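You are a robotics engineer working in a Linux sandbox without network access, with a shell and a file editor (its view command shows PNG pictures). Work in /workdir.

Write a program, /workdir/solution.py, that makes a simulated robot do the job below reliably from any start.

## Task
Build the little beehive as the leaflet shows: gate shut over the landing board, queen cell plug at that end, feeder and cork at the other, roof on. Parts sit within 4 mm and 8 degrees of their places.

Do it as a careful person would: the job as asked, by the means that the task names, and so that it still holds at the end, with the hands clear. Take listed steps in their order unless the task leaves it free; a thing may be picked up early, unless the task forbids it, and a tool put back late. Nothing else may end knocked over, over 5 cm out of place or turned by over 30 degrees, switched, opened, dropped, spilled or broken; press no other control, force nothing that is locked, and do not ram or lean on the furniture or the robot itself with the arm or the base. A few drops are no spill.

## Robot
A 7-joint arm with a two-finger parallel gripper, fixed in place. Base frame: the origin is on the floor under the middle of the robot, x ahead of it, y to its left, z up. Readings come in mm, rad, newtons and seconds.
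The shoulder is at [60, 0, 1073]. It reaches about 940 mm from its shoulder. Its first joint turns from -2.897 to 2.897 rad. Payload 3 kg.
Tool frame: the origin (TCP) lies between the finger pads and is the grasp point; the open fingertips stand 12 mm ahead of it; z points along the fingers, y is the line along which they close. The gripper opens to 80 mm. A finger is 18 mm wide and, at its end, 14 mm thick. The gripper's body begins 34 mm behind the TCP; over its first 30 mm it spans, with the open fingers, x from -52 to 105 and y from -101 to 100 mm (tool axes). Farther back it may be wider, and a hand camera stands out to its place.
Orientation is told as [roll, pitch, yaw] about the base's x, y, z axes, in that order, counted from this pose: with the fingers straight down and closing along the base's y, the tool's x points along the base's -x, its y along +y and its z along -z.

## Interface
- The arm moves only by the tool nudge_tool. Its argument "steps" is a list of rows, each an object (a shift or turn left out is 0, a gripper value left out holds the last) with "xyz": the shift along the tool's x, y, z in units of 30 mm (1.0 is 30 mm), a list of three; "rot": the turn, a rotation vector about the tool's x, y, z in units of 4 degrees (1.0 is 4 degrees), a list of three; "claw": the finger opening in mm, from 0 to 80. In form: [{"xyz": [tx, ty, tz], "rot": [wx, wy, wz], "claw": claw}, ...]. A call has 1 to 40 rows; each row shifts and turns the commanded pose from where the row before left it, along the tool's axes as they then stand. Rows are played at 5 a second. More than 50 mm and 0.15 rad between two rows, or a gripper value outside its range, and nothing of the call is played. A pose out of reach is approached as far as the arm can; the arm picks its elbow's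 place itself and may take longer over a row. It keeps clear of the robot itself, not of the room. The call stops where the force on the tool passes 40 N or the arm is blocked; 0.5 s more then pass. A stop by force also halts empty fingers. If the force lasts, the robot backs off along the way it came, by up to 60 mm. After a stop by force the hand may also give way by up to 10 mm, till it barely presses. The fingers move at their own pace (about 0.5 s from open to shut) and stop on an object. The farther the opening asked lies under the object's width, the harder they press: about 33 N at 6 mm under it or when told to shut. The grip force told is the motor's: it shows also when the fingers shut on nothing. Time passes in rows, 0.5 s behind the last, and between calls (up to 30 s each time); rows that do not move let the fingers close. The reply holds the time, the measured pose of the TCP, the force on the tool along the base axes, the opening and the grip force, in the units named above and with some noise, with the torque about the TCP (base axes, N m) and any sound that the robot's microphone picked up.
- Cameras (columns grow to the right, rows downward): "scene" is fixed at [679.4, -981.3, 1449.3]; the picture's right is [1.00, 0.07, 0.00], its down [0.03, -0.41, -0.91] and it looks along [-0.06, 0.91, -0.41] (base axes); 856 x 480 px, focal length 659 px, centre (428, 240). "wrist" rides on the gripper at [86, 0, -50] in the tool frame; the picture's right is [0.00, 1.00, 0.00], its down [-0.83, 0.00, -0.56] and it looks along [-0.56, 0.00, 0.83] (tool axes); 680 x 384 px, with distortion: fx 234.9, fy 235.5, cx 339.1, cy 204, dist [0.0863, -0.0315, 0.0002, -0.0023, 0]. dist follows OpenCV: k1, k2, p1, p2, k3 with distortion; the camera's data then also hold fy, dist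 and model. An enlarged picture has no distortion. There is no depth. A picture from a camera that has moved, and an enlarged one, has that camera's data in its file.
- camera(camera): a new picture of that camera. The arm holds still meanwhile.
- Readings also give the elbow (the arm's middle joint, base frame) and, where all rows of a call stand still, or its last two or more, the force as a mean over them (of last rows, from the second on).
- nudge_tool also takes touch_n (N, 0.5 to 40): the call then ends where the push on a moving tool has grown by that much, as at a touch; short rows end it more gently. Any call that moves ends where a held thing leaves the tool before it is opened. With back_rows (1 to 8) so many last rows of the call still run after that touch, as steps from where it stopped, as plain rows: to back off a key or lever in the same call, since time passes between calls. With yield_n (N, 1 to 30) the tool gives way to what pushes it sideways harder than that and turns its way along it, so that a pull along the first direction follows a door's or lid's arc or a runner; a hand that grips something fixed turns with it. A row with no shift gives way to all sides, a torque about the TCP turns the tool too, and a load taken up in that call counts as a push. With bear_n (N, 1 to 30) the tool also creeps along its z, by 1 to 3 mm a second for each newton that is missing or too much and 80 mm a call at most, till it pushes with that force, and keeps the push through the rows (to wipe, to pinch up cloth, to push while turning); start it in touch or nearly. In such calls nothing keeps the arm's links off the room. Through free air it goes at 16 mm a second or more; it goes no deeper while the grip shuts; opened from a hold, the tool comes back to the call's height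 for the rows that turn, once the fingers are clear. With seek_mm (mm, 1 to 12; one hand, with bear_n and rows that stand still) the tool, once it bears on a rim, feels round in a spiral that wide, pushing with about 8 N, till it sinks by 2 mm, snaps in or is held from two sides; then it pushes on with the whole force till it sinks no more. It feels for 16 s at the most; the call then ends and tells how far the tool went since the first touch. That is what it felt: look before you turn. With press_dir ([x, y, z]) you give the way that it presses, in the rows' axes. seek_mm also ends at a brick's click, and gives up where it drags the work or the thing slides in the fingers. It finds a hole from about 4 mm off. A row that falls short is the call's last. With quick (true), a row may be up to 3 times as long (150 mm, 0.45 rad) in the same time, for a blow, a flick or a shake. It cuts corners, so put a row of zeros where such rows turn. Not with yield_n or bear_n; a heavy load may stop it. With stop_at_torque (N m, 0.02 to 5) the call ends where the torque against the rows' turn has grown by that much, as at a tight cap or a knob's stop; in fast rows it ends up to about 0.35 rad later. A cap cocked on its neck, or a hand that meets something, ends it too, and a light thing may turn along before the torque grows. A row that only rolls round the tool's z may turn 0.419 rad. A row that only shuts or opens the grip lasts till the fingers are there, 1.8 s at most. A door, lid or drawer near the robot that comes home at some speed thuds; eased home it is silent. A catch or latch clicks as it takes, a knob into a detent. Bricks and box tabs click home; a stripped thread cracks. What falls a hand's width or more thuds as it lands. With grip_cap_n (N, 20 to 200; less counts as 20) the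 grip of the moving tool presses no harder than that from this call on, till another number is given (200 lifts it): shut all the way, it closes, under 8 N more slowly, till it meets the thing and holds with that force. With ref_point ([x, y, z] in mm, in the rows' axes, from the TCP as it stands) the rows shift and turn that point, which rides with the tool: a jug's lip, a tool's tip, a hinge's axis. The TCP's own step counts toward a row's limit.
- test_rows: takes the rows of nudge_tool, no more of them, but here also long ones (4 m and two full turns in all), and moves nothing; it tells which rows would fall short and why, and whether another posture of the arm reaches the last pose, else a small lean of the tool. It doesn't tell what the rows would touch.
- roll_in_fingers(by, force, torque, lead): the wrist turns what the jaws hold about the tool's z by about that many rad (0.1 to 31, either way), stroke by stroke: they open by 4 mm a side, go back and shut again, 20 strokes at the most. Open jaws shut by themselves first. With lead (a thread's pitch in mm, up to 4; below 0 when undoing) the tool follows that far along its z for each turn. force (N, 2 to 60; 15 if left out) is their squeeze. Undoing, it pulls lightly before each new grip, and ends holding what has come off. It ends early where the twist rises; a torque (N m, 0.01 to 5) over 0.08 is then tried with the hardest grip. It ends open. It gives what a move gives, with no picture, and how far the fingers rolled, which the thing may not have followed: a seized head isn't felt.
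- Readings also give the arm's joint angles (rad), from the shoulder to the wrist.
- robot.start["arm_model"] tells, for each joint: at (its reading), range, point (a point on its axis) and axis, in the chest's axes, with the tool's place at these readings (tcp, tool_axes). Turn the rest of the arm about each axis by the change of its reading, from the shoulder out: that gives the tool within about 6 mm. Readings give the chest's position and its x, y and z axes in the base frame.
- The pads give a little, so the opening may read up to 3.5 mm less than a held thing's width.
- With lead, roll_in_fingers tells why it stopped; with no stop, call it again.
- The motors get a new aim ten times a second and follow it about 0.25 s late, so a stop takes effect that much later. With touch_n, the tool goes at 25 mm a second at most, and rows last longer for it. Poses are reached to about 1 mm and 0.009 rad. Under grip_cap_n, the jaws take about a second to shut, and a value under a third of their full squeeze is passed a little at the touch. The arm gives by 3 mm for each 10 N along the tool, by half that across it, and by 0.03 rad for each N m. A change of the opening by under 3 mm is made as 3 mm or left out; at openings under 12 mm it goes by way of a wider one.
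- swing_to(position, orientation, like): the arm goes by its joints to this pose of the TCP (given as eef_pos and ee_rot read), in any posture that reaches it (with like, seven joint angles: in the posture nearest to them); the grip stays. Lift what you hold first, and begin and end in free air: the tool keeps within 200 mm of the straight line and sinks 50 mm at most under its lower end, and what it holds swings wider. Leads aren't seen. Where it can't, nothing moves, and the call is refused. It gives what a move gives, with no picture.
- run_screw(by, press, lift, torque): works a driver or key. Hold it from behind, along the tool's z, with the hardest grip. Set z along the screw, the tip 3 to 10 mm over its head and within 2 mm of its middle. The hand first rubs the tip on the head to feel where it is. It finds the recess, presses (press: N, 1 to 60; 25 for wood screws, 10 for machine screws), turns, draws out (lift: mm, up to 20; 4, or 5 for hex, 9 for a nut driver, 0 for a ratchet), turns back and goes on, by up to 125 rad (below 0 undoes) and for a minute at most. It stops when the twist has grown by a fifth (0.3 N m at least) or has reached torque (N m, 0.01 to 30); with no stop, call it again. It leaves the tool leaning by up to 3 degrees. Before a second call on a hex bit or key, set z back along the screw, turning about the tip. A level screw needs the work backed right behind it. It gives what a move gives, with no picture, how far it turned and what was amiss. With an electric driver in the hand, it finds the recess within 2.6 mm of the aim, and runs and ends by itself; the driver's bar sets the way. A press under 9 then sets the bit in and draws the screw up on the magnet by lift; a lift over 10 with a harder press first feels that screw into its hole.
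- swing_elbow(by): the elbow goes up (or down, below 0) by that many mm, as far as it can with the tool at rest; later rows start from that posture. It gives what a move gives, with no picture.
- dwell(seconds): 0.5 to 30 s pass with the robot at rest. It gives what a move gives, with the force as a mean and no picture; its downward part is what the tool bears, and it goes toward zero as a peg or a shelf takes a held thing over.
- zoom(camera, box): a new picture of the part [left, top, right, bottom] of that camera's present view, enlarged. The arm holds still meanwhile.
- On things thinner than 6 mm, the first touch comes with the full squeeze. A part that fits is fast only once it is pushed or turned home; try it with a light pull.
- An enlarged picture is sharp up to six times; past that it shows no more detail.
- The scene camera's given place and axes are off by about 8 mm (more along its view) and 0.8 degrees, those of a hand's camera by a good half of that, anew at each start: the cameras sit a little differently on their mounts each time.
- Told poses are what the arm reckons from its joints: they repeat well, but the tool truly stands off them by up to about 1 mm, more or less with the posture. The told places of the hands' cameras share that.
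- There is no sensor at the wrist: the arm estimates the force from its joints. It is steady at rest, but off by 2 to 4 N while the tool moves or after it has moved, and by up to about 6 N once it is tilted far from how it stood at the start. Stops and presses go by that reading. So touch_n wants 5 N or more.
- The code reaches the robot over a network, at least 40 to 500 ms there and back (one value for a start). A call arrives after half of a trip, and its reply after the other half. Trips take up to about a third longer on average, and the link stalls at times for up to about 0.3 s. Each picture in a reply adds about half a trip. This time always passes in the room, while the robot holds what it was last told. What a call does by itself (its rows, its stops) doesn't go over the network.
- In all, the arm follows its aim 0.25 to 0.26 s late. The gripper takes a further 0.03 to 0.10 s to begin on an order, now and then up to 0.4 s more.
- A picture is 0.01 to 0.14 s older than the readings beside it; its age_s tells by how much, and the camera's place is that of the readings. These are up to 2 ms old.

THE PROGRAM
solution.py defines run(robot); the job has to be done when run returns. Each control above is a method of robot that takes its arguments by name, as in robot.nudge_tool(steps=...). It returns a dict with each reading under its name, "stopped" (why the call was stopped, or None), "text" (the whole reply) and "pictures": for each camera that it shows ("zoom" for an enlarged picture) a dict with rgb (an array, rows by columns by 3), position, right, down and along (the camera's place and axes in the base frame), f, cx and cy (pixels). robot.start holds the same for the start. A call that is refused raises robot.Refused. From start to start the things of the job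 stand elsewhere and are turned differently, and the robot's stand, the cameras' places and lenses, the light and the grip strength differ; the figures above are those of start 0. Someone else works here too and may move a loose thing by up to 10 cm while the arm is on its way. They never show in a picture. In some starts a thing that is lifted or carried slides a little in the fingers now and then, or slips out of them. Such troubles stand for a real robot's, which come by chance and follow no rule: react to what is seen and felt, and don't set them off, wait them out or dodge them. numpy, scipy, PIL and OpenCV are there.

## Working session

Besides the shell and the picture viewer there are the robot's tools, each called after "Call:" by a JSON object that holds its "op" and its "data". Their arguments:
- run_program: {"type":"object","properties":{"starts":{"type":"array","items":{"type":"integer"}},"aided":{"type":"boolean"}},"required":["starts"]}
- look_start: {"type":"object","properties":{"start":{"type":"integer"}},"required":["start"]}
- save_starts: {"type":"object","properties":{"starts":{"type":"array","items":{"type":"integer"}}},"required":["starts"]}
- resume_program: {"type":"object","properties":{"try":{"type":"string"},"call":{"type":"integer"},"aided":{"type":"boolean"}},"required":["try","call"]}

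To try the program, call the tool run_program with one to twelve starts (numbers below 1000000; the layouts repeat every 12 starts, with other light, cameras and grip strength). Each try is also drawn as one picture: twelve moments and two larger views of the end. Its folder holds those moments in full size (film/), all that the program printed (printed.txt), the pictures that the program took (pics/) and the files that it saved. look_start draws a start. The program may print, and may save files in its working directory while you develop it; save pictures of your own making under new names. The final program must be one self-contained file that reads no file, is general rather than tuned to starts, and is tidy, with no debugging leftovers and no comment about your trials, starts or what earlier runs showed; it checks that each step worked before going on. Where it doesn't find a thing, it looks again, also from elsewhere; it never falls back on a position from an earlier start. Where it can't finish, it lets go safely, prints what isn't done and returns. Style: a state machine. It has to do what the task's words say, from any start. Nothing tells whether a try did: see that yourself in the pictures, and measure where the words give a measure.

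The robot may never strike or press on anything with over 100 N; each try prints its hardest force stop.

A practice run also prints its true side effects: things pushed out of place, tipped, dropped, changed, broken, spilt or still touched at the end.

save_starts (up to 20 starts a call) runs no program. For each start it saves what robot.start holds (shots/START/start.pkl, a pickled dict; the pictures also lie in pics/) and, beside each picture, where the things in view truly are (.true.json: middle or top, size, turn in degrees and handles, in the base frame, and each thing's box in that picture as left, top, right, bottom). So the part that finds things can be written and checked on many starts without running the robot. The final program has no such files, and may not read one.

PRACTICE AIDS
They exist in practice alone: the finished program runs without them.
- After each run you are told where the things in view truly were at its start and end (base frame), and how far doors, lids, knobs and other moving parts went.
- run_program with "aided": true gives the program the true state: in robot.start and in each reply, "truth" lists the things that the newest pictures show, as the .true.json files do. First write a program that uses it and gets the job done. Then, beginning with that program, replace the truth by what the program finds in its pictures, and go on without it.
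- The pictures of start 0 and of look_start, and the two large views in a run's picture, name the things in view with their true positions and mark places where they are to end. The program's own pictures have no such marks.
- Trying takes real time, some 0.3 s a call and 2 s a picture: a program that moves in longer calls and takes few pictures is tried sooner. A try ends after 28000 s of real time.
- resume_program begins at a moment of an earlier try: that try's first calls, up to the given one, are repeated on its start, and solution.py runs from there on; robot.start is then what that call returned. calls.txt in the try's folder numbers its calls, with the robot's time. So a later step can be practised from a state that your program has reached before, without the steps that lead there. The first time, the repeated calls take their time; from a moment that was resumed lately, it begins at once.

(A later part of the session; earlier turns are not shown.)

```bash
cd /workdir; cat src/80_build.py
```

```text
# ---------------------------------------------------------------- the leaflet's steps


@dataclasses.dataclass
class Step:
    """A part and its place: on the hive, between its side walls, or on an earlier step's part.

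    Where the fingers have no room at that place, the part is let go a little aside.
    """
    name: str
    kind: str
    on: str
    place: np.ndarray
    berth: dict
    aside: np.ndarray = dataclasses.field(default_factory=shift)


WALL = dict(stops=(148, 132), tolerance=(0.55, 0.55))
HUNG = dict(stops=(110, 15), opening=3.4, room=-1.5, force=5)
LOOSE = dict(tolerance=(0.7, 0.7), opening=4.4, room=-0.5, force=5)
PEG = dict(stops=(50, 14), tolerance=(0.25, 0.25), force=8, seated=6.5)
STEPS = [
    Step("first side wall", "side", "hive", shift(66, 0, FLOOR_TOP) @ turn("z", 90), WALL),
    Step("second side wall", "side", "hive", shift(-66, 0, FLOOR_TOP) @ turn("z", 90), WALL),
    Step("entrance wall", "entrance", "hive", shift(0, -74, FLOOR_TOP), WALL),
    Step("blue wall", "blue", "hive", shift(0, 74, FLOOR_TOP), WALL),
    Step("gate", "gate", "entrance wall", shift(y=-8.65), dict(tolerance=(0.4, 1.2), drop=True, room=0.5, force=5, slant=-0.14),
         shift(0, -1.2, 85) @ turn("x", 3.7) @ shift(z=-85)),
    Step("first frame", "frame", "walls", shift(0, -45, 38), dict(LOOSE, stops=(100, 8)), shift(0, 14.5, 10)),
    Step("second frame", "frame", "walls", shift(0, -15, 38), HUNG),
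    Step("third frame", "frame", "walls", shift(0, 15, 38), HUNG),
    Step("feeder", "feeder", "walls", shift(0, 45, 38), dict(LOOSE, stops=(95, 8), drop=True), shift(0, -11, 17.5)),
    Step("first cover", "cover", "walls", shift(0, -29.9, 116), dict(LOOSE, stops=(55, 8), drop=True), shift(0, 17, 4.5)),
    Step("second cover", "cover", "walls", shift(0, 29.3, 116), dict(LOOSE, stops=(40, 8), drop=True),
         shift(0, 0.6, 23) @ turn("x", 14)),
    Step("queen cell plug", "plug", "first cover", shift(z=16), PEG),
    Step("cork", "cork", "second cover", shift(z=16), PEG),
    Step("roof", "roof", "hive", shift(z=131), dict(stops=(45,), tolerance=(0.8, 0.8))),
]

# How parts are apt to come to rest short of their places.
HITCHES = {
    "gate": [shift(z=height) for height in (10, 20, 30, 40)],
    "first frame": [shift(0, 14.5, 10)],
    "feeder": [shift(0, -11, 10)],
    "first cover": [shift(y=17)],
    "second cover": [shift(0, y + 28 * side, 8) @ turn("x", -18 * side) @ shift(0, -28 * side, -8) for y, side in ((-4, 1), (3, -1))],
    "queen cell plug": [shift(z=height) for height in (4, 9)],
    "cork": [shift(z=height) for height in (4, 9)],
}

IN_HAND = spread(1.0, 0.35, 1.0, 0.35, 1.2, 0.35)
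SLID_IN_HAND = spread(6, 0.4, 6, 0.4, 8, 0.4)
SEARCH_PATTERN = [(0, 0), (0.7, 0), (-0.7, 0), (0, 0.7), (0, -0.7), (1.3, 0), (-1.3, 0), (0, 1.3), (0, -1.3)]
MOST_SETBACKS = 8


def misplacement(body, pose, goal):
    """How far the body's middle is from where the goal has it, and by how many degrees it is turned."""
    offset = apply(inv(goal) @ pose, body.shape.middle) - body.shape.middle
    if SYMMETRY.get(body.kind) is ALL_ROUND:
        return offset, angle_between(pose[:3, 2], goal[:3, 2])
    return offset, min(apart(pose, goal @ turn("z", yaw))[1] for yaw in SYMMETRY.get(body.kind, (0, 180)))


class Builder:
    """The state machine.  Each state is a method that returns the next one."""

    def __init__(self, robot):
        self.scene = Scene(robot)
        self.arm, self.planner = self.scene.arm, Planner(self.scene)
        self.built = {}
        self.step = self.part = self.hold = self.grip = self.home = self.berth = self.once_released = None
        self.hand_views, self.trouble = [], ""
        self.setbacks = self.moves = 0

    def run(self, state=None):
        state = state or self.survey
        while state:
            try:
                log("STATE", state.__name__, self.step and self.step.name)
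                state = state()
            except (Setback, self.arm.robot.Refused) as trouble:
                log("SETBACK", trouble)
                self.setbacks += 1
                self.trouble = str(trouble)
                state = self.recover if self.setbacks <= MOST_SETBACKS + 3 else self.give_up

    # -- where things belong

    @property
    def hive(self):
        return self.scene.one("hive")

    def seat(self, step):
        """The body that the step's part goes onto, and the part's pose in that body's frame."""
        if step.on == "walls":
            first, second = (apply(inv(self.hive.pose) @ self.built[name].pose, 95 * UP)
                             for name in ("first side wall", "second side wall"))
            return self.hive, shift(*(first + second)[:2] / 2) @ turn("z", heading(first - second)) @ step.place
        return self.built.get(step.on, self.hive), step.place

    def berths(self):
        """Where the part may be let go.  The gate's foot is led along its wall into the rails, where it slides home."""
        step, part = self.step, self.part
        anchor, place = self.seat(step)
        upright = (part.pose[2, 2] > 0.9) if not part.held else (abs(part.pose[2, 2]) > 0.93)
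        if part.kind == "gate":
            place = inv(self.hive.pose) @ anchor.pose @ place @ step.aside
            return [Berth(self.hive, raised(place, height), (135 - height, 61 - height), price=height, **step.berth)
                    for height in (45, 46.3, 47.5)]
        if part.kind in PEGS and not upright:
            return Berth(anchor, raised(place, 4.5), (45, 24), (0.35, 0.35), drop=True, opening=6, room=1).turns(range(0, 360, 15))
        return Berth(anchor, place @ step.aside, **step.berth).turns(SYMMETRY.get(part.kind, (0, 180)))

    # -- states

    def survey(self):
        self.scene.survey()
        return self.choose

    def choose(self):
        """Takes the leaflet's next step and the nearest loose part for it."""
        checkpoint(self)
        self.step = next((step for step in STEPS if step.name not in self.built), None)
        self.part, self.setbacks, self.moves = None, 0, 0
        return self.locate if self.step else self.finish

    def locate(self):
        """Makes sure that a part for the step is known; one that may lie in many ways gets a close look."""
        scene, kind = self.scene, self.step.kind
        if self.part is None:
            loose = [body for body in scene.every(kind) if body not in self.built.values()]
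            if not loose:
                scene.take_stock(scene.sweep(turned=-6 if self.setbacks % 2 else 4))
                raise Setback(f"the {self.step.name} was not in sight")
            self.part = min(loose, key=self.effort)
        if kind in ("gate", *PEGS):
            self.sight(self.part, scene.views_of(self.part, None, 200, 35))
        return self.plan

    def effort(self, body):
        """Orders loose parts of one kind: those that can be gripped as they lie first, then the nearer."""
        blocked = all(self.planner.pick_cost(body, body.pose, hold) == np.inf for hold in HOLDS[body.kind])
        return blocked, np.linalg.norm(body.middle - self.arm.shoulder)

    def plan(self):
        self.moves += 1
        if self.moves > 12:
            raise Setback(f"the {self.step.name} does not get to its place")
        route = self.planner.route(self.part, self.berths(), self.part.kind != "roof")
        if route:
            self.hold, self.berth = route
            self.once_released = self.check if self.berth.anchor else self.locate
            log("  route hold", six(self.hold.approach), "tool polar", self.arm.polar(self.part.pose @ self.hold.approach),
                "berth", self.berth.anchor and self.berth.anchor.kind, self.arm.polar(self.berth.pose @ self.hold.pose))
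            return self.grasp
        return self.drag

    def sight(self, body, views, distance=3, angle=3):
        """Fits a resting body to new pictures, as it rested before or as it may have tilted."""
        before, lean = body.pose, LEANS.get(body.kind, 0.1)
        if body.kind not in RACKED:
            body.put(self.scene.rested(body))
        fit_either(body, views, self.scene.bodies, spread(distance, distance, 0.4, *[min(lean, 0.7)] * 2, angle),
                   spread(distance, distance, 2.5, *[max(lean, 2)] * 2, angle), 0.18)
        merit = merit_of(body, views, self.scene.bodies)
        log("  sight", body.kind, round(merit, 2), six(inv(before) @ body.pose))
        overlay(views[-1], self.scene.bodies, "sight_" + body.kind)
        if merit < FOUND:
            body.put(before)
            raise Setback(f"the {body.kind} is not where it was")
        sunk = self.scene.table - apply(body.pose, body.shape.points)[:, 2].min()
        if body.kind in PEGS and body.pose[2, 2] > 0.98:
            sunk = self.scene.rested(body)[2, 3] - body.pose[2, 3]
        body.put(raised(body.pose, max(0, sunk)))

    def grasp(self):
        """Looks at the part once more from just above it, grips it and lifts it."""
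        scene, arm, part, hold = self.scene, self.arm, self.part, self.hold
        arm.fingers(hold.opening)
        scene.travel(standoff(part.pose @ hold.approach))
        for _ in range(3):
            before = part.pose
            self.sight(part, [scene.shoot(part)])
            if max(apart(before, part.pose)) < 3:
                break
            if self.planner.pick_cost(part, part.pose, hold) == np.inf:
                return self.plan
            arm.go(standoff(part.pose @ hold.approach), rest=1)
        tool = part.pose @ hold.approach
        arm.go(standoff(tool, 28))
        if not arm.feel(tool, 8, 25):
            arm.move(standoff(tool))
            raise Setback(f"the fingers met something at the {self.step.name}")
        arm.fingers(0)
        log("  gap", arm.gap)
        if not -4.5 < arm.gap - hold.width < 2.5:
            arm.fingers(hold.opening)
            arm.move(standoff(tool))
            raise Setback(f"the fingers missed the {self.step.name}")
        if part in self.hive.riders:
            self.hive.riders.remove(part)
        else:
            self.home = Berth(None, part.pose, (35,), (0.7, 0.7), opening=hold.opening - hold.width, room=1, force=5)
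        self.grip = part.pose = inv(hold.pose)
        self.hand_views = []
        part.held = True
        arm.go(raised(tool, 35), speed=60)
        return self.carry

    def still_held(self):
        if self.arm.gap < max(self.hold.width - 6, 1.5):
            self.part.pose, self.part.held = self.arm.pose @ self.part.pose, False
            raise Setback(f"the {self.step.name} slipped out of the fingers")

    def tool_for(self, height, offset=(0, 0)):
        return self.berth.over(height) @ shift(*offset) @ inv(self.part.pose)

    def carry(self):
        """Takes the part over its berth; it comes down to the hive only if that is still in its place."""
        scene, tool = self.scene, self.tool_for(self.berth.stops[0])
        self.still_held()
        if self.berth.anchor and self.part.kind != "roof":
            scene.travel(self.arm.within_reach(scene.lifted(tool, CRUISE - 6), 4))
            self.still_held()
            scene.confirm(self.hive, [scene.shoot(self.hive)])
        scene.travel(self.tool_for(self.berth.stops[0]))
        return self.insert

    def sight_in_hand(self, view):
        """Fits the held part to the picture, as it was gripped or as it may have slid since."""
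        part, bodies = self.part, self.scene.bodies
        part.pose = self.grip
        if fit_either(part, [view], bodies, IN_HAND, SLID_IN_HAND):
            log("  SLID")
            self.grip, self.hand_views = part.pose, []
        self.hand_views = self.hand_views[:2] + [view]
        settle({part: IN_HAND}, self.hand_views, bodies)
        return edge_share(part, [view], bodies)

    def line_up(self, height, offset):
        """Brings the held part over its berth, by pictures that show both."""
        scene, part, berth = self.scene, self.part, self.berth
        for share in (1, 0.8, 0.6, 0.6, 0.6):
            self.arm.go(blend(self.arm.aim, self.tool_for(height, offset), share), speed=90, rest=1)
            self.still_held()
            mouth = Body(part.kind, raised(berth.pose, berth.stops[-1] - 10))
            view = scene.shoot(part, mouth, margin=30)
            last = height == berth.stops[-1]
            merit = 0 if last and berth.slant else self.sight_in_hand(view)
            moved, seen = np.zeros(6), 0
            if berth.anchor and part.kind != "roof":
                start = berth.anchor.pose
                seen = fit(berth.anchor, [view], scene.bodies, on_table(1.5, 0.7))
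                moved = six(inv(start) @ berth.anchor.pose)
            error = inv(self.tool_for(height, offset) @ part.pose) @ view.tool @ part.pose
            points = part.shape.points[part.shape.points[:, 2] < part.shape.low[2] + 5] if berth.anchor else part.shape.points
            miss = abs(apply(error, points) - points)[:, :2].max(0)
            log("  line", round(height), "miss", miss, six(error), "merit %.2f" % merit, "grip", six(part.pose @ self.hold.pose), "anchor %.2f" % seen, moved[[0, 1, 5]])
            overlay(view, scene.bodies, "line_" + part.kind)
            if (miss < np.minimum(np.multiply(berth.tolerance, 1 if last else 4), 2)).all():
                return

    def insert(self):
        """Lines the part up and feels its way down; where it catches, tries again a little to the side."""
        arm, berth = self.arm, self.berth
        for height in berth.stops[:-1]:
            self.line_up(height, (0, 0))
        for offset in SEARCH_PATTERN if berth.anchor else SEARCH_PATTERN[:1]:
            self.line_up(berth.stops[-1], offset)
            start = arm.aim
            end = raised(start, self.tool_for(0 if berth.drop else -3)[2, 3] - start[2, 3])
            for force in (berth.force, berth.force + 5):
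                arm.feel(end, force, 25)
                self.still_held()
                height = arm.pose[2, 3] - self.tool_for(0)[2, 3]
                log("  down", offset, "height %.1f" % height, arm.force)
                if height < berth.seated:
                    return self.release
                if height > berth.stops[-1] - 8:
                    break
            arm.go(start, speed=60)
        if not berth.anchor:
            self.planner.uneven.append(berth.pose)
        raise Setback(f"the {self.step.name} does not go in")

    def release(self):
        arm, part, berth = self.arm, self.part, self.berth
        arm.fingers(self.hold.width + berth.opening)
        part.pose, part.held = berth.pose, False
        if berth.anchor:
            self.hive.riders.append(part)
        arm.go(raised(arm.aim, 25), speed=50)
        arm.go(self.arm.within_reach(raised(arm.aim, 45), 4), rest=1)
        return self.once_released

    def measure(self):
        """Looks at the part on the hive from two sides; tells how far it is from its place."""
        scene, part = self.scene, self.part
        released = inv(self.hive.pose) @ part.pose
        anchor, place = self.seat(self.step)
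        part.pose = anchor.pose @ place
        small = part.shape.radius < 40
        views = scene.views_of(part, None, 200 if small else 240, 75 if small else 55, 8)
        scene.confirm(self.hive, views)
        anchor, place = self.seat(self.step)
        goal, results = anchor.pose @ place, []
        for guess in (goal, self.hive.pose @ released, *(goal @ hitch for hitch in HITCHES.get(self.step.name, ()))):
            part.pose = guess
            fit_either(part, views, scene.bodies, spread(1.5, 1.5, 1.5, 0.3, 0.3, 1), spread(2, 2, 3, 3, 3, 2))
            results.append((merit_of(part, views, scene.bodies) + 0.03 * (guess is goal), part.pose))
        merit, part.pose = max(results, key=lambda result: result[0])
        offset, angle = misplacement(part, part.pose, goal)
        log("  measure", np.round([m for m, _ in results], 2), offset, round(angle, 1))
        for k, view in enumerate(views):
            overlay(view, scene.bodies, "check%d_%s" % (k, part.kind))
        if merit < 0.5:
            self.hive.riders.remove(part)
            raise Setback(f"the {self.step.name} is not at its place")
        return offset, angle

    def check(self):
        """Accepts the step, or chooses how to set the part right."""
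        offset, angle = self.measure()
        leeway = 1.25 if self.moves > 2 else 1
        if np.linalg.norm([*offset[:2], max(offset[2], 0)]) < 2.9 * leeway and angle < 5 * leeway:
            self.built[self.step.name] = self.part
            return self.choose
        self.moves += 1
        if self.moves > 12:
            raise Setback(f"the {self.step.name} does not get to its place")
        if self.step.on == "walls" and np.linalg.norm(offset) < 30:
            return self.centre if abs(offset[0]) > max(2, *abs(offset[1:])) and self.part.kind != "cover" else self.shove
        if np.linalg.norm(offset[:2]) < 4 and angle < 8 and self.part.kind in ("gate", *PEGS):
            return self.press
        return self.locate

    def push(self, goal, start, end, tips, opening):
        """Lowers the fingertips to the height at the start and pushes on to the end, both in the goal's frame."""
        scene, arm = self.scene, self.arm
        spots = start, end, end + 4 * unit(start - end)
        tools = [[goal @ shift(*spot, tips + FINGERTIP) @ turn("z", yaw) @ DOWN for spot in spots] for yaw in ACROSS]
        start, end, back = min(tools, key=lambda poses: self.planner.strain(poses[0]))
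        arm.fingers(opening)
        scene.travel(raised(start, 50))
        scene.confirm(self.hive, [scene.shoot(self.hive)])
        arm.go(raised(start, 22))
        if arm.feel(start, 6, 25):
            arm.feel(end, 10, 12)
            log("  shoved", arm.force, six(inv(end) @ arm.pose))
            arm.move(back, speed=30)
        arm.go(raised(arm.aim, 60))
        return self.check

    def shove(self):
        """Pushes a part along the side walls, with the sides of the open fingers, until it is home."""
        part, (anchor, place) = self.part, self.seat(self.step)
        relative = inv(anchor.pose @ place) @ part.pose
        points, way = apply(relative, part.shape.cloud), -np.sign(apply(relative, part.shape.middle)[1])
        tips = (135.5 if self.step.name == "second cover" else 126) - place[2, 3]
        points = points[(points[:, 2] > tips) & (abs(points[:, 0]) < 45)]
        if not len(points):
            return self.locate
        start, end = (points[:, 1] * way).min() - 13, (part.shape.points[:, 1] * way).min() - 8.3
        return self.push(anchor.pose @ place, np.array([0, way * start]), np.array([0, way * end]), tips, 44)

    def centre(self):
        """Pushes a hanging part, by the ear that sticks out of the side wall, to the hive's middle."""
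        anchor, place = self.seat(self.step)
        offset = apply(inv(anchor.pose @ place) @ self.part.pose, self.part.shape.middle)[0]
        end = np.array([np.sign(offset) * 86.0, 0])
        return self.push(anchor.pose @ place, end + (offset + 4 * np.sign(offset), 0), end, 76, 0)

    def press(self):
        """Presses a part home with the shut fingers."""
        scene, arm, part = self.scene, self.arm, self.part
        anchor, place = self.seat(self.step)
        point, end = (apply(pose, [0, -11 if part.kind == "gate" else 0, part.shape.high[2]]) for pose in (part.pose, anchor.pose @ place))
        yaws = ACROSS if part.kind == "gate" else ALL_ROUND
        tools = [shift(*point + FINGERTIP * UP) @ turn("z", heading(self.hive.pose[:3, 0]) + yaw) @ DOWN for yaw in yaws]
        tool = min(tools, key=lambda pose: self.planner.strain(pose) - scene.room_for(hand_shape(0), raised(pose, -8), [part]) / 5)
        arm.fingers(0)
        scene.travel(raised(tool, 45))
        arm.go(raised(tool, 6))
        arm.feel(raised(tool, end[2] - point[2] - 12), 10 if part.kind == "gate" else min(15 + 8 * self.moves, 39), 15)
        log("  pressed", arm.force, six(inv(tool) @ arm.pose))
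        arm.go(raised(tool, 60))
        return self.check

    def drag(self):
        """Draws the part, if it is out of reach or hemmed in, or else a neighbour over the table by its top."""
        scene, arm = self.scene, self.arm
        choices = itertools.starmap(self.planner.dragging, self.planner.pulls(self.part, self.berths()))
        part, tool, stroke = next(filter(None, choices), (None, None, None))
        if part is None:
            raise Setback(f"there is no grip on the {self.step.name}")
        log("  drag", part.kind, arm.polar(tool), stroke)
        arm.fingers(0)
        scene.travel(standoff(tool, 40))
        before = part.pose
        self.sight(part, [scene.shoot(part)])
        if max(apart(before, part.pose)) > 8:
            return self.plan
        arm.go(raised(tool, 8))
        arm.feel(raised(tool, -10), 6, 15)
        down, touched = (inv(arm.aim)[:3, :3] @ -UP).tolist(), arm.pose
        arm.follow([arm.aim] * 4 + divide(arm.aim, [shift(*stroke) @ arm.aim], 6), bear_n=7 if part.kind in PEGS else 10, press_dir=down)
        arm.aim, stroke = arm.pose, (arm.pose - touched)[:3, 3] * (1, 1, 0)
        arm.move(raised(arm.aim, 20))
        arm.move(standoff(arm.aim, 50))
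        start = part.pose
        part.pose = shift(*stroke * (0.5 if part.kind in PEGS else 0.85)) @ part.pose
        self.sight(part, scene.views_of(part, (0,), 240, 40), 10, 5)
        log("  dragged", (part.pose - start)[:3, 3], six(inv(start) @ part.pose)[3:])
        return self.plan

    def recover(self):
        """Sets a held part down, gets the hand clear and finds the hive and the part anew."""
        scene, arm, part = self.scene, self.arm, self.part
        if scene.load:
            self.still_held()
            arm.move(arm.within_reach(scene.lifted(arm.aim, CRUISE), 4), speed=60)
            self.berth, self.once_released = self.planner.refuge(part, self.hold.width, self.home), self.recover
            if not self.berth:
                raise Setback(f"there is no place to set the {self.step.name} down")
            return self.carry
        arm.move(arm.within_reach(scene.lifted(arm.aim, CRUISE), 4), speed=100)
        if self.setbacks > MOST_SETBACKS:
            return self.give_up
        if abs(arm.joints[2]) > 1:
            arm.move(scene.lifted(arm.aim, CRUISE + 170))
            arm.untwine()
        if not self.step:
            return self.survey
        if fit(self.hive, scene.views_of(self.hive, (0,), 300), scene.bodies, on_table(3, 1.5)) < STILL_THERE:
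            scene.refind(self.hive)
        if part in self.hive.riders:
            return self.check
        if part:
            scene.refind(part)
            log("  refound", part.middle, part.pose[:3, 2])
        return self.locate

    def finish(self):
        self.arm.move(self.arm.within_reach(self.scene.lifted(self.arm.aim, CRUISE + 80)))
        print("The hive is built.")

    def give_up(self):
        """Lets go of a held part where it first touches below, and tells what is not done."""
        scene, arm = self.scene, self.arm
        with contextlib.suppress(arm.robot.Refused):
            if scene.load:
                arm.feel(raised(arm.aim, -scene.lowest(arm.aim) - 3), 5, 25)
                arm.fingers(self.hold.width + 8)
            arm.move(raised(arm.aim, 100), speed=60)
        print("Not done:", ", ".join(step.name for step in STEPS if step.name not in self.built), "-", self.trouble)


def run(robot):
    Builder(robot).run()
```

```bash
cd /workdir; cat src/40_vision.py
```

```text
# ---------------------------------------------------------------- pictures

PIXEL_CENTRE = 0.5


def camera_pose(picture):
    left, _, right = np.linalg.svd(np.c_[picture["right"], picture["down"], picture["along"]])
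    pose = shift(*picture["position"])
    pose[:3, :3] = left @ right
    return pose


class Camera:
    """The wrist camera: where it is told to sit on the tool, and how it truly stands off that."""

    def __init__(self, robot, arm):
        self.robot, self.arm = robot, arm
        self.lens = robot.start["pictures"]["wrist"]
        self.size = np.array(self.lens["rgb"].shape[1::-1], float)
        self.seat = inv(arm.pose) @ camera_pose(self.lens)
        self.seats = [untwist(self.seat)]
        self.error = np.eye(4)
        self.table_tone = np.zeros(3)

    def shoot(self, points=None):
        """An enlarged picture round the points, or of nearly all that is in view."""
        low, high = np.array([70.0, 20.0]), self.size - (70, 56)
        if points is not None:
            local = apply(inv(self.arm.aim @ self.seat @ self.error), points)
            spots = local[:, :2] / np.maximum(local[:, 2:], 10) * self.lens["f"] + (self.lens["cx"], self.lens["cy"])
            low, high = (np.clip(corner, (70, 5), self.size - (70, 40)) for corner in (spots.min(0), spots.max(0)))
        half = self.size / 2 * np.clip(((high - low) / self.size).max() * 1.08, 0.25, 0.9)
        middle = np.clip((low + high) / 2, half + 0.5, self.size - half - 0.5)
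        reply = self.robot.zoom(camera="wrist", box=np.r_[middle - half, middle + half].tolist())
        view = View(reply["pictures"]["zoom"], self, self.arm.gap)
        if len(self.seats) < 14:
            self.seats.append(untwist(inv(self.arm.pose) @ view.told))
            self.seat = twist(np.mean(self.seats, axis=0))
        self.arm.aim = view.tool
        return view


class View:
    """One picture with its camera."""

    def __init__(self, picture, camera, gap):
        self.camera, self.hand = camera, blind_shape(round(gap))
        self.told = camera_pose(picture)
        self.focal = picture["f"]
        self.centre = np.array([picture["cx"], picture["cy"]]) - PIXEL_CENTRE
        self.image = cv2.GaussianBlur(picture["rgb"].astype(np.float32), (0, 0), 0.7)
        self.size = np.array(self.image.shape[1::-1])
        self.paintings = {}

    def tones(self):
        """The picture's tones, about as sharp as a chart can hold."""
        return tone(cv2.GaussianBlur(self.image, (0, 0), self.focal / 500))

    def mask(self, bodies):
        """White where the picture shows neither the fingers nor the bodies, else black."""
        mask = np.full(self.image.shape[:2], 255, np.uint8)
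        for shape, pose in [(self.hand, self.tool)] + [(body.shape, body.pose_in(self)) for body in bodies]:
            for solid in shape.solids:
                corners = apply(pose, [(x, y, z) for x, y in solid.outline for z in (solid.bottom, solid.top)])
                if apply(inv(self.pose), corners)[:, 2].min() > 5:
                    cv2.fillConvexPoly(mask, cv2.convexHull(self.project(corners)[0].astype(np.int32)), 0)
        return mask

    def painted(self, paint):
        if paint not in self.paintings:
            self.paintings[paint] = np.uint8(255 * likeness(self.tones - np.float32(self.camera.table_tone), paint))
        return self.paintings[paint]

    @property
    def pose(self):
        return self.told @ self.camera.error

    @property
    def tool(self):
        return self.told @ inv(self.camera.seat)

    def project(self, points):
        """The points' pixels, and whether they lie in the picture."""
        local = apply(inv(self.pose), points)
        spots = local[..., :2] / np.maximum(local[..., 2:], 1) * self.focal + self.centre
        return spots, (local[..., 2] > 15) & (spots > 3).all(-1) & (spots < self.size - 4).all(-1)

    def shows(self, points, bodies):
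        """Which points lie in the picture and are hidden neither by the hand nor by the bodies."""
        seen = self.project(points)[1]
        for shape, pose in [(self.hand, self.tool)] + [(body.shape, body.pose_in(self)) for body in bodies]:
            if seen.any():
                back = inv(pose)
                seen[seen] = ~shape.hides(apply(back, points[seen]), apply(back, self.pose[:3, 3]))
        return seen

    def sample(self, spots):
        spots = np.asarray(spots, np.float32)
        return cv2.remap(self.image, spots[..., 0], spots[..., 1], cv2.INTER_CUBIC, borderMode=cv2.BORDER_REPLICATE)


class Body:
    """A thing in the room.  While it is held, its pose is told in the tool frame."""

    def __init__(self, kind, pose=np.eye(4)):
        self.kind, self.shape, self.pose = kind, SHAPES[kind], pose
        self.held = False
        self.riders = []

    @property
    def middle(self):
        return apply(self.pose, self.shape.middle)

    @property
    def pivot(self):
        return shift() if self.held else shift(*self.middle)

    def base_in(self, view):
        return view.tool if self.held else np.eye(4)

    def pose_in(self, view):
        return self.base_in(view) @ self.pose

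    def put(self, pose):
        """Gives the body a new pose and takes along what is built onto it."""
        change = pose @ inv(self.pose)
        for body in [self, *self.riders]:
            body.pose = twist(untwist(change @ body.pose))

    def twin(self, pose):
        """A body like this one, with all that is built onto it, at another pose."""
        twin = Body(self.kind, pose)
        twin.riders = [Body(rider.kind, pose @ inv(self.pose) @ rider.pose) for rider in self.riders]
        return twin

    def adjust(self, six):
        self.put(self.pivot @ twist(six) @ inv(self.pivot) @ self.pose)

# ---------------------------------------------------------------- fitting models to pictures

PROFILE_STEP = 0.5


def spread(x, y, z, about_x, about_y, about_z):
    """How unsure a pose is, in mm and degrees."""
    return np.r_[x, y, z, np.radians([about_x, about_y, about_z])]


def on_table(distance, angle):
    return spread(distance, distance, 0.2, 0.02, 0.02, angle)


class Outline:
    """The edges that a body should show in a view, and the contrast that is found across them."""

    def __init__(self, body, view, others):
        self.body, self.view = body, view
        pose = body.pose_in(view)
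        seen = body.shape.facing(apply(inv(pose), view.pose[:3, 3]))
        seen[seen] = view.shows(apply(pose, body.shape.points[seen]), {body, *others})
        self.points, self.tangents = body.shape.points[seen], body.shape.tangents[seen]
        spots, ahead = self.spots(), self.spots(0.5)
        clear = np.linalg.norm(ahead - spots, axis=1) > 0.12 * view.focal / self.local()[:, 2]
        self.points, self.tangents = self.points[clear], self.tangents[clear]

    def local(self):
        return apply(inv(self.view.pose) @ self.body.pose_in(self.view), self.points)

    def spots(self, along=0.0):
        return self.view.project(apply(self.body.pose_in(self.view), self.points + along * self.tangents))[0]

    def scan(self, reach):
        """Reads the picture across every edge point, so many pixels to both sides."""
        self.start = self.spots()
        along = unit(self.spots(0.5) - self.start)
        self.across = np.c_[-along[:, 1], along[:, 0]]
        steps = np.arange(-np.ceil(reach) - 1, np.ceil(reach) + 1.1, PROFILE_STEP)
        line = self.start[:, None] + steps[:, None] * self.across[:, None]
        left, middle, right = (self.view.sample(line + side * along[:, None]) for side in (-1.2, 0, 1.2))
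        mean = (left + middle + right) / 3
        self.steps = steps[1:-1]
        self.slope = np.linalg.norm(mean[:, 2:] - mean[:, :-2], axis=2)
        skew = np.linalg.norm(left - right, axis=2)[:, 1:-1] / 2.4
        contrast = np.maximum(self.slope - 1.2 * skew, 0) / (mean[:, 1:-1].mean(2) + 40)
        peaks = (self.slope >= np.roll(self.slope, 1, 1)) & (self.slope > np.roll(self.slope, -1, 1))
        peaks[:, [0, -1]] = False
        self.strength = np.where(peaks, contrast ** 2 / (contrast ** 2 + 0.035 ** 2), 0).astype(np.float32)

    def offsets(self, width):
        """How far across each point the likeliest edge lies, and how much it counts."""
        now = ((self.spots() - self.start) * self.across).sum(1)
        merit = self.strength * np.exp(-0.5 * ((self.steps - now[:, None]) / width) ** 2)
        rows, best = np.arange(len(now)), np.clip(merit.argmax(1), 1, len(self.steps) - 2)
        before, peak, after = (self.slope[rows, best + k] for k in (-1, 0, 1))
        fine = np.clip((before - after) / np.minimum(before - 2 * peak + after, -1e-6), -1, 1) * PROFILE_STEP / 2
        return self.steps[best] + fine - now, self.strength[rows, best]

    def rates(self, mover):
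        """How the points move across their edges with the mover's pose and with the camera's."""
        local = self.local()
        pull = np.c_[self.across, -(self.across * local[:, :2]).sum(1) / local[:, 2]] * self.view.focal / local[:, 2:]
        to_pivot = inv(mover.base_in(self.view) @ mover.pivot) @ self.view.pose
        turned = pull @ to_pivot[:3, :3].T
        return np.c_[turned, np.cross(apply(to_pivot, local), turned)], -np.c_[pull, np.cross(local, pull)]


def outlines_of(body, views, others):
    group = [body, *body.riders]
    lines = [Outline(member, view, [*others, *group]) for member in group for view in views]
    return [line for line in lines if len(line.points) >= 8]


def feel_out(body, views, others, doubt):
    """Tries many poses round the body's present one and moves it to the one with most edges."""
    lines = outlines_of(body, views, others)
    if not lines:
        return
    for line in lines:
        line.scan(1)
    rates = np.vstack([line.rates(body)[0] for line in lines]) * doubt
    reach = np.clip(2.5 * np.quantile(np.linalg.norm(rates, axis=1), 0.9), 4, 70)
    for line in lines:
        line.scan(reach)
    random = np.random.default_rng(0)
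    picks = random.permutation(len(rates))[:350]
    strength, rates = np.vstack([line.strength for line in lines])[picks], rates[picks].astype(np.float32)
    strength[:, [0, -1]] = 0
    tries, width = np.vstack([np.zeros(6), random.normal(size=(4000, 6))]), 0.3
    for _ in range(6):
        blur = max(0.8, width * reach / 8) / PROFILE_STEP
        soft = cv2.GaussianBlur(strength, (0, 1), blur) * blur * np.sqrt(2 * np.pi)
        columns = (tries.astype(np.float32) @ rates.T / PROFILE_STEP + soft.shape[1] / 2).astype(int)
        found = np.minimum(soft, 1)[np.arange(len(rates)), np.clip(columns, 0, soft.shape[1] - 1)]
        best = tries[np.argsort(0.004 * (tries ** 2).sum(1) - found.mean(1))[:40]]
        tries, width = np.vstack([best, np.repeat(best, 25, 0) + width * random.normal(size=(1000, 6))]), width * 0.6
    body.adjust(best[0] * doubt)


def settle(doubts, views, others, camera_doubt=None):
    """Least squares on the nearest edges for the poses of the bodies and, if asked, for the camera's seat."""
    bodies, camera = list(doubts), views[0].camera
    scales = np.concatenate(list(doubts.values()) + [np.zeros(6) if camera_doubt is None else camera_doubt])
    total = np.zeros(len(scales))
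    for widths in ((2.0, 1.5, 1.2), (1.0, 0.8, 0.8)):
        lines = [(body, line) for body in bodies for line in outlines_of(body, views, [*others, *bodies])]
        for _, line in lines:
            line.scan(3 * widths[0])
        for width in widths:
            matrix, vector = np.eye(len(scales)), -total
            for body, line in lines:
                offsets, weights = line.offsets(width)
                weights = weights / (1 + (offsets / (0.6 * width)) ** 2) * 2
                first = 6 * bodies.index(body)
                rates = np.zeros((len(offsets), len(scales)))
                rates[:, first:first + 6], rates[:, -6:] = line.rates(body)
                rates *= scales
                matrix, vector = matrix + rates.T @ (rates * weights[:, None]), vector + rates.T @ (offsets * weights)
            step = np.linalg.solve(matrix, vector)
            total = total + step
            for body, six in zip(bodies, (step * scales).reshape(-1, 6)):
                body.adjust(six)
            camera.error = camera.error @ twist((step * scales)[-6:])


def edge_share(body, views, others):
    """The share of the body's edges that the pictures have where they should be."""
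    found = []
    for line in outlines_of(body, views, others):
        line.scan(3)
        offsets, weights = line.offsets(1.0)
        found.append(weights * np.exp(-0.5 * (offsets / 0.9) ** 2))
    return float(np.concatenate(found).mean()) if found else 0.0


def fit(body, views, others, doubt):
    """Moves the body to where the pictures show it; tells how well it fits there."""
    feel_out(body, views, others, doubt)
    settle({body: doubt}, views, others)
    return edge_share(body, views, others)


def fit_either(body, views, others, narrow, wide, margin=0.07):
    """Fits the body within the narrow doubt, unless the wide one does better by the margin; tells whether it did."""
    start = body.pose
    share, pose = fit(body, views, others, narrow), body.pose
    body.put(start)
    if fit(body, views, others, wide) > share + margin:
        return True
    body.put(pose)
    return False
```

```bash
cd /workdir; cat src/50_search.py
```

```text
# ---------------------------------------------------------------- searching the table

CELL, LAYER = 2.5, 6.0

# Tones of upward faces relative to the table's (redness, yellowness, brightness) and how much they vary.
PAINTS = {
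    "table": ((0.0, 0.0, -0.1), (0.08, 0.12, 0.35)),
    "pine": ((-0.10, -0.01, 0.44), (0.05, 0.07, 0.25)),
    "oak": ((0.01, 0.14, 0.26), (0.05, 0.08, 0.2)),
    "teak": ((0.08, 0.04, -0.21), (0.08, 0.1, 0.3)),
    "cork": ((0.0, 0.04, 0.46), (0.05, 0.07, 0.3)),
    "amber": ((-0.03, 0.98, 0.17), (0.1, 0.4, 0.6)),
    "cell": ((0.03, 0.28, 0.23), (0.07, 0.14, 0.35)),
    "metal": ((-0.22, -0.29, 0.45), (0.09, 0.11, 0.7)),
    "green": ((-0.66, -0.17, 0.02), (0.17, 0.15, 0.6)),
    "blue": ((-0.66, -0.68, 0.07), (0.17, 0.17, 0.6)),
    "red": ((0.56, -0.14, -0.32), (0.2, 0.15, 0.6)),
    "rust": ((0.42, -0.08, -0.3), (0.2, 0.15, 0.6)),
    "yellow": ((-0.06, 0.72, 0.25), (0.1, 0.25, 0.6)),
    "wax": ((-0.1, 0.45, 0.3), (0.1, 0.2, 0.5)),
}


def tone(rgb):
    """Redness and yellowness, largely free of shading, and brightness."""
    red, green, blue = np.moveaxis(np.log(np.maximum(rgb, 0) + 4), -1, 0)
    light = (red + green + blue) / 3
    return np.stack([red - green + 0.15 * light, green - blue + 0.15 * light, light], -1)


def likeness(tones, paint):
    middle, width = np.float32(PAINTS[paint])
    return np.exp(-0.5 * (((tones - middle) / width) ** 2).sum(-1))


def paint_share(body, views, others):
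    """How much of the body's skin has the right colour in the pictures."""
    found = []
    for view in views:
        pose = body.pose_in(view)
        points, normals = apply(pose, body.shape.skin), body.shape.normals @ pose[:3, :3].T
        seen = (unit(view.pose[:3, 3] - points) * normals).sum(1) > 0.25
        seen[seen] = view.shows(points[seen], {body, *others})
        if seen.any():
            tones = tone(view.sample(view.project(points[seen])[0][None])[0]) - view.camera.table_tone
            tones[:, 2] += 0.5 * (1 - normals[seen, 2])
            found += [likeness(tones[body.shape.paints[seen] == paint], paint) for paint in set(body.shape.paints)]
    return float(np.concatenate(found).mean()) if found else 0.0


@functools.lru_cache(None)
def stencil(kind, way):
    """What shows of a resting thing from straight above: its edges, its skin and the table round it."""
    shape, rest = SHAPES[kind], RESTS[kind][way]
    eye = apply(inv(rest), 5000 * UP)
    edges = shape.facing(eye) & ~shape.hides(shape.points, eye) & (abs(shape.tangents @ rest[2, :3]) < 0.95)
    skin = (shape.normals @ rest[2, :3] > 0.4) & ~shape.hides(shape.skin, eye)
    picks = []
    for shown, points, count in ((edges, shape.points, 56), (skin, shape.skin, 32)):
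        shown = np.flatnonzero(shown & (apply(rest, points)[:, 2] < POST_TOP + 5))
        picks.append(np.random.default_rng(0).permutation(shown)[:count])
    centre = shift(*-apply(rest, shape.middle)[:2]) @ rest
    low, high = apply(centre, shape.points).min(0)[:2] - 9, apply(centre, shape.points).max(0)[:2] + 9
    ring = [(*low + (high - low) * np.array(share) / 4, 0) for share in itertools.product(range(5), repeat=2)
            if {0, 4} & set(share)]
    return (centre, apply(centre, shape.points[picks[0]]), shape.tangents[picks[0]] @ rest[:3, :3].T,
            np.vstack([apply(centre, shape.skin[picks[1]]), ring]), [*shape.paints[picks[1]], *["table"] * len(ring)])


class Chart:
    """What several views show on level planes over a square of the table, but for the known bodies."""

    def __init__(self, views, known, middle, half, table):
        self.views, self.table = views, table
        self.masks = [cv2.erode(view.mask(known), np.ones((5, 5))) for view in views]
        self.corner, self.count = np.array(middle[:2]) - half, int(2 * half / CELL)
        self.maps = {}

    def warp(self, view, image, height):
        plane = inv(view.pose) @ shift(*self.corner, self.table + height)
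        lens = np.array([[view.focal, 0, view.centre[0]], [0, view.focal, view.centre[1]], [0, 0, 1]])
        matrix = lens @ (plane[:3, [0, 1, 3]] * (CELL, CELL, 1))
        return cv2.warpPerspective(image, matrix, (self.count, self.count), flags=cv2.INTER_LINEAR | cv2.WARP_INVERSE_MAP)

    def mean(self, level, draw):
        """The mean over the views of what draw makes of each."""
        masks = [self.warp(view, mask, level * LAYER) == 255 for view, mask in zip(self.views, self.masks)]
        count = np.sum(masks, axis=0, dtype=np.float32) + 0.7
        return sum(draw(view) * mask for view, mask in zip(self.views, masks)) / count

    def painted(self, level, paint):
        if (level, paint) not in self.maps:
            self.maps[level, paint] = self.mean(
                level, lambda view: np.float32(self.warp(view, view.painted(paint), level * LAYER)) / 255)
        return self.maps[level, paint]

    def edges(self, level):
        """The strength of edges, as two maps for the cosine and the sine of twice their normal's heading."""
        def draw(view):
            flat = self.warp(view, view.tones, level * LAYER)
            dx, dy = (cv2.Sobel(flat, -1, *order, scale=0.125) for order in ((1, 0), (0, 1)))
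            xx, yy, xy = (cv2.transform(a * b, np.ones((1, 3))) for a, b in ((dx, dx), (dy, dy), (dx, dy)))
            return np.array([xx - yy, 2 * xy]) / (xx + yy + 0.05 ** 2)

        if (level, "edges") not in self.maps:
            self.maps[level, "edges"] = [cv2.GaussianBlur(part, (0, 0), 0.8) for part in self.mean(level, draw)]
        return self.maps[level, "edges"]

    def add(self, total, image, offset, weight):
        x, y = np.round(offset[:2] / CELL).astype(int)
        if max(abs(x), abs(y)) < self.count:
            rows, columns = (slice(max(0, -k), self.count - max(0, k)) for k in (y, x))
            total[rows, columns] += np.float32(weight) * image[rows.start + y:rows.stop + y, columns.start + x:columns.stop + x]

    def candidates(self, kind, way, count):
        """The likeliest poses of a thing that rests in this way."""
        centre, edges, tangents, skin, paints = stencil(kind, way)
        best, best_yaw = np.full((2, self.count, self.count), -9, np.float32)
        steps = int(np.clip(np.linalg.norm(edges[:, :2], axis=1).max() * 0.8, 24, 90))
        for yaw in np.arange(steps) * 360 / steps:
            total = np.zeros_like(best)
            for point, tangent in zip(apply(turn("z", yaw), edges), tangents):
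                double = np.radians(2 * (heading(tangent) + yaw + 90))
                for image, weight in zip(self.edges(round(point[2] / LAYER)), (np.cos(double), np.sin(double))):
                    self.add(total, image, point, weight / len(edges))
            for point, paint in zip(apply(turn("z", yaw), skin), paints):
                self.add(total, self.painted(round(point[2] / LAYER), paint), point, 1.2 / len(skin))
            best_yaw[total > best], best = yaw, np.maximum(best, total)
        for _ in range(count):
            y, x = np.unravel_index(best.argmax(), best.shape)
            yield shift(*self.corner + np.array([x, y]) * CELL, self.table) @ turn("z", best_yaw[y, x]) @ centre
            cv2.circle(best, (int(x), int(y)), 5 if kind in SMALL else 8, -9, -1)


class Clues:
    """What one view shows of a shape's paints and of edges, and how far off the known bodies are in it."""

    def __init__(self, view, shape, others, near):
        self.view, self.eye, picks = view, view.pose[:3, 3], np.random.default_rng(0).permutation
        skin = picks(len(shape.skin))[:80]
        edges = np.r_[picks(np.flatnonzero(~shape.limb))[:50], picks(np.flatnonzero(shape.limb))[:100]]
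        self.limb, grain = shape.limb[edges], view.focal / np.linalg.norm(self.eye - near)
        self.points = np.vstack([shape.skin[skin], shape.points[edges], shape.points[edges] + shape.tangents[edges]]) - shape.middle
        self.normals = np.vstack([shape.normals[skin], shape.first[edges], shape.second[edges]])
        self.parts = np.cumsum([len(skin), len(edges)])
        paints, self.layers = np.unique(shape.paints[skin], return_inverse=True)
        tones = view.tones - np.float32(view.camera.table_tone)
        self.paints = np.array([cv2.GaussianBlur(
            (np.maximum(likeness(tones, paint), likeness(tones + np.float32(0.6 * UP), paint)) - 0.3)
            * (view.mask([body for body in others if paint in body.shape.paints]) > 0), (0, 0), 1.5) for paint in paints])
        slopes = cv2.Sobel(view.tones, -1, 1, 0, scale=0.125) + 1j * cv2.Sobel(view.tones, -1, 0, 1, scale=0.125)
        edges = (slopes ** 2).sum(2) / ((abs(slopes) ** 2).sum(2) + 0.04 ** 2)
        self.edges = cv2.GaussianBlur(edges.real, (0, 0), 2) + 1j * cv2.GaussianBlur(edges.imag, (0, 0), 2)
        known = np.vstack([apply(body.pose, body.shape.cloud) for body in others])
        pixels, inside = view.project(known)
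        self.depth = np.full(view.image.shape[:2], 999, np.float32)
        np.minimum.at(self.depth, tuple(pixels[inside].astype(int).T[::-1]), np.linalg.norm(known[inside] - self.eye, axis=1))
        self.depth = np.where(view.mask(others), 999, cv2.erode(self.depth, np.ones([int(9 * grain)] * 2))) * (view.mask([]) > 0)

    def worth(self, middles, turns):
        """How well the view bears out each of many poses, given by the middle and the transposed rotation."""
        spots = middles[:, None] + self.points @ turns
        pixels, inside = self.view.project(spots)
        x, y = np.moveaxis(pixels * inside[..., None], -1, 0).astype(int)
        seen = inside & (np.linalg.norm(spots - self.eye, axis=2) < self.depth[y, x])
        facing = np.maximum((turns @ unit(self.eye - middles)[..., None])[..., 0] @ self.normals.T, 0)
        skin, edge, ahead = np.split(np.arange(len(self.points)), self.parts)
        along = unit(pixels[:, ahead] - pixels[:, edge]) @ (1, -1j)
        edges = -(self.edges[y[:, edge], x[:, edge]] * along ** 2).real - 0.1
        first, second = facing[:, edge] > 0, facing[:, ahead] > 0
        edges *= seen[:, edge] * np.where(self.limb, 3 * (first != second), first | second)
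        return (3 * (self.paints[self.layers, y[:, skin], x[:, skin]] * seen[:, skin] * facing[:, skin]).mean(1)
                + edges.sum(1) / 25)


def tumbles(shape, views, others, low, high, count=10):
    """The poses, tilted in any way and with the middle between the corners, that the views bear out best."""
    random, clues = np.random.default_rng(0), [Clues(view, shape, others, (low + high) / 2) for view in views]

    def worth(middles, turns):
        turns = turns.inv().as_matrix()
        sunk = np.maximum(low[2] - middles[:, 2] - (turns[..., 2] @ clues[0].points.T).min(1), 0)
        return np.mean([clue.worth(middles, turns) for clue in clues], axis=0) - sunk / 100

    middles, turns = random.uniform(low, high, (12000, 3)), Rotation.random(12000, random)
    best = np.argsort(-worth(middles, turns))
    for width, keep in zip(np.geomspace(1, 0.08, 24), np.geomspace(250, 30, 24).astype(int)):
        picks = np.repeat(best[:keep], 16)
        steps = random.normal(size=(len(picks), 6)) * width * spread(*[shape.radius / 6] * 3, 20, 20, 20)
        steps[::16] = 0
        middles, turns = middles[picks] + steps[:, :3], Rotation.from_rotvec(steps[:, 3:]) * turns[picks]
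        scores = worth(middles, turns)
        best = scores.reshape(-1, 16).argmax(1) + 16 * np.arange(keep)
        best = best[np.argsort(-scores[best])]
    poses = []
    for pose in (twist(np.r_[middles[k], turns[k].as_rotvec()]) for k in best):
        if all(max(apart(pose, other)) > 10 for other in poses):
            poses.append(pose)
    return [pose @ shift(*-shape.middle) for pose in poses[:count]]


def merit_of(body, views, others):
    """How well edges and colours bear the body's pose out: about 1 if they do, under 0.5 if not."""
    others = [other for other in {*others, *body.riders} if other is not body]
    shown = max([view.shows(apply(body.pose_in(view), body.shape.points), others).sum() for view in views] + [0])
    enough = min(0.35 * len(body.shape.points), 120)
    paint = paint_share(body, views, others)
    vivid = min(1, paint / 0.3) if body.kind == "plug" else 1
    return (edge_share(body, views, others) + 0.5 * paint) * min(1, shown / enough) * vivid


def best_views(body, views, others, count):
    """The views that show most of the body."""
    points = apply(body.pose, body.shape.points[::5])
    worth = [view.shows(points, others).mean() * view.focal / np.linalg.norm(view.pose[:3, 3] - body.middle)
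             for view in views]
    return [views[k] for k in np.argsort(worth)[::-1][:count] if worth[k] > 0.1 * max(worth)]


def guesses(kind, chart, others, count):
    """Poses worth trying: in the holders that the thing belongs in, and wherever the chart suggests."""
    for other in others:
        if other.kind == "block" and kind in PEGS:
            yield from (other.pose @ shift(30 * side, 0, BLOCK_TOP) for side in SIGNS)
        if {other.kind, kind} == {"gate", "stand"} and other.pose[2, 2] > 0.9:
            yield from (levelled(other.pose) @ turn("z", yaw) for yaw in (0, 180))
        for slot, yaw in itertools.product(RACKS.get(kind, {}).get(other.kind, ()), (0, 180)):
            yield levelled(other.pose) @ turn("z", yaw) @ shift(y=-slot)
    for way in range(0 if kind in RACKS else len(RESTS[kind])):
        for pose in chart.candidates(kind, way, count + (5 if kind in ("hive", "leaflet", *SMALL) else 2)):
            yield pose
            if kind in ("gate", *PEGS):
                middle = shift(*apply(pose, SHAPES[kind].middle))
                yield middle @ turn("z", 180) @ inv(middle) @ pose


def search(model, chart, others, count=1):
    """The things like the model that fit the chart's views best, each with its merit."""
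    kind, tried = model.kind, []
    for pose in guesses(kind, chart, others, count):
        body = model.twin(pose)
        views = best_views(body, chart.views, others, 4)
        if not views:
            continue
        fit(body, views, others, spread(4, 4, 1.5, *[LEANS.get(kind, 0.1)] * 2, 4))
        rise = apply(body.pose, body.shape.points)[:, 2].min() - apply(pose, body.shape.points)[:, 2].min()
        gaps = {other: separation(body.shape, body.pose, other.shape, other.pose, 12) for other in others}
        if all(gap > -4 for other, gap in gaps.items() if other.kind != "block" or kind not in PEGS):
            on_easel = any(gap < 12 for other, gap in gaps.items() if other.kind == "easel" and kind == "gate")
            tried.append((merit_of(body, views, others) - 0.06 * max(0, abs(rise) - 2.5) - 0.35 * on_easel, body))
    found = []
    for merit, body in sorted(tried, key=lambda pair: -pair[0]):
        if all(np.linalg.norm(body.middle - other.middle) > 40 for _, other in found):
            found.append((merit, body))
    return found[:count]


def search_fallen(model, views, others, low, high):
    """Ways in which a thing like the model may lie, lean or hang between the corners, each with its merit."""
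    found = []
    for pose in tumbles(model.shape, views, others, low, high):
        body = model.twin(pose)
        for doubt in (4, 2):
            fit(body, views, others, spread(*[doubt] * 6))
        if body.kind in PEGS:
            body.pose = body.pose @ turn("z", heading(body.pose[2]) - 90)
        if body.kind == "blue" and body.pose[2, 2] < 0:
            body.pose = body.pose @ shift(z=body.shape.high[2]) @ turn("x", 180)
        gap = apply(body.pose, body.shape.points)[:, 2].min() - low[2]
        for other in others:
            gap = separation(body.shape, body.pose, other.shape, other.pose, gap)
        found.append((merit_of(body, views, others) - 0.05 * np.clip(abs(gap) - 2.5, 0, 8), body))
    return found


def face_rails(wall, views, others):
    """Turns the entrance wall's model round if the rails show on its plain face."""
    spots = np.array([(22 * a, -5.6, z) for a in SIGNS for z in (30, 37, 44, 51)])
    yellow = []
    for side in SIGNS:
        points, found = apply(wall.pose, spots * (1, side, 1)), [0.35]
        plain = Body("blue", wall.pose)
        for view in views:
            seen = view.shows(points, [plain, *(body for body in others if body is not wall)])
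            if seen.any():
                tones = tone(view.sample(view.project(points[seen])[0][None])[0]) - view.camera.table_tone
                found += list(tones[:, 1])
        yellow.append(np.mean(found))
    if yellow[0] > yellow[1]:
        wall.pose = wall.pose @ turn("z", 180)
```

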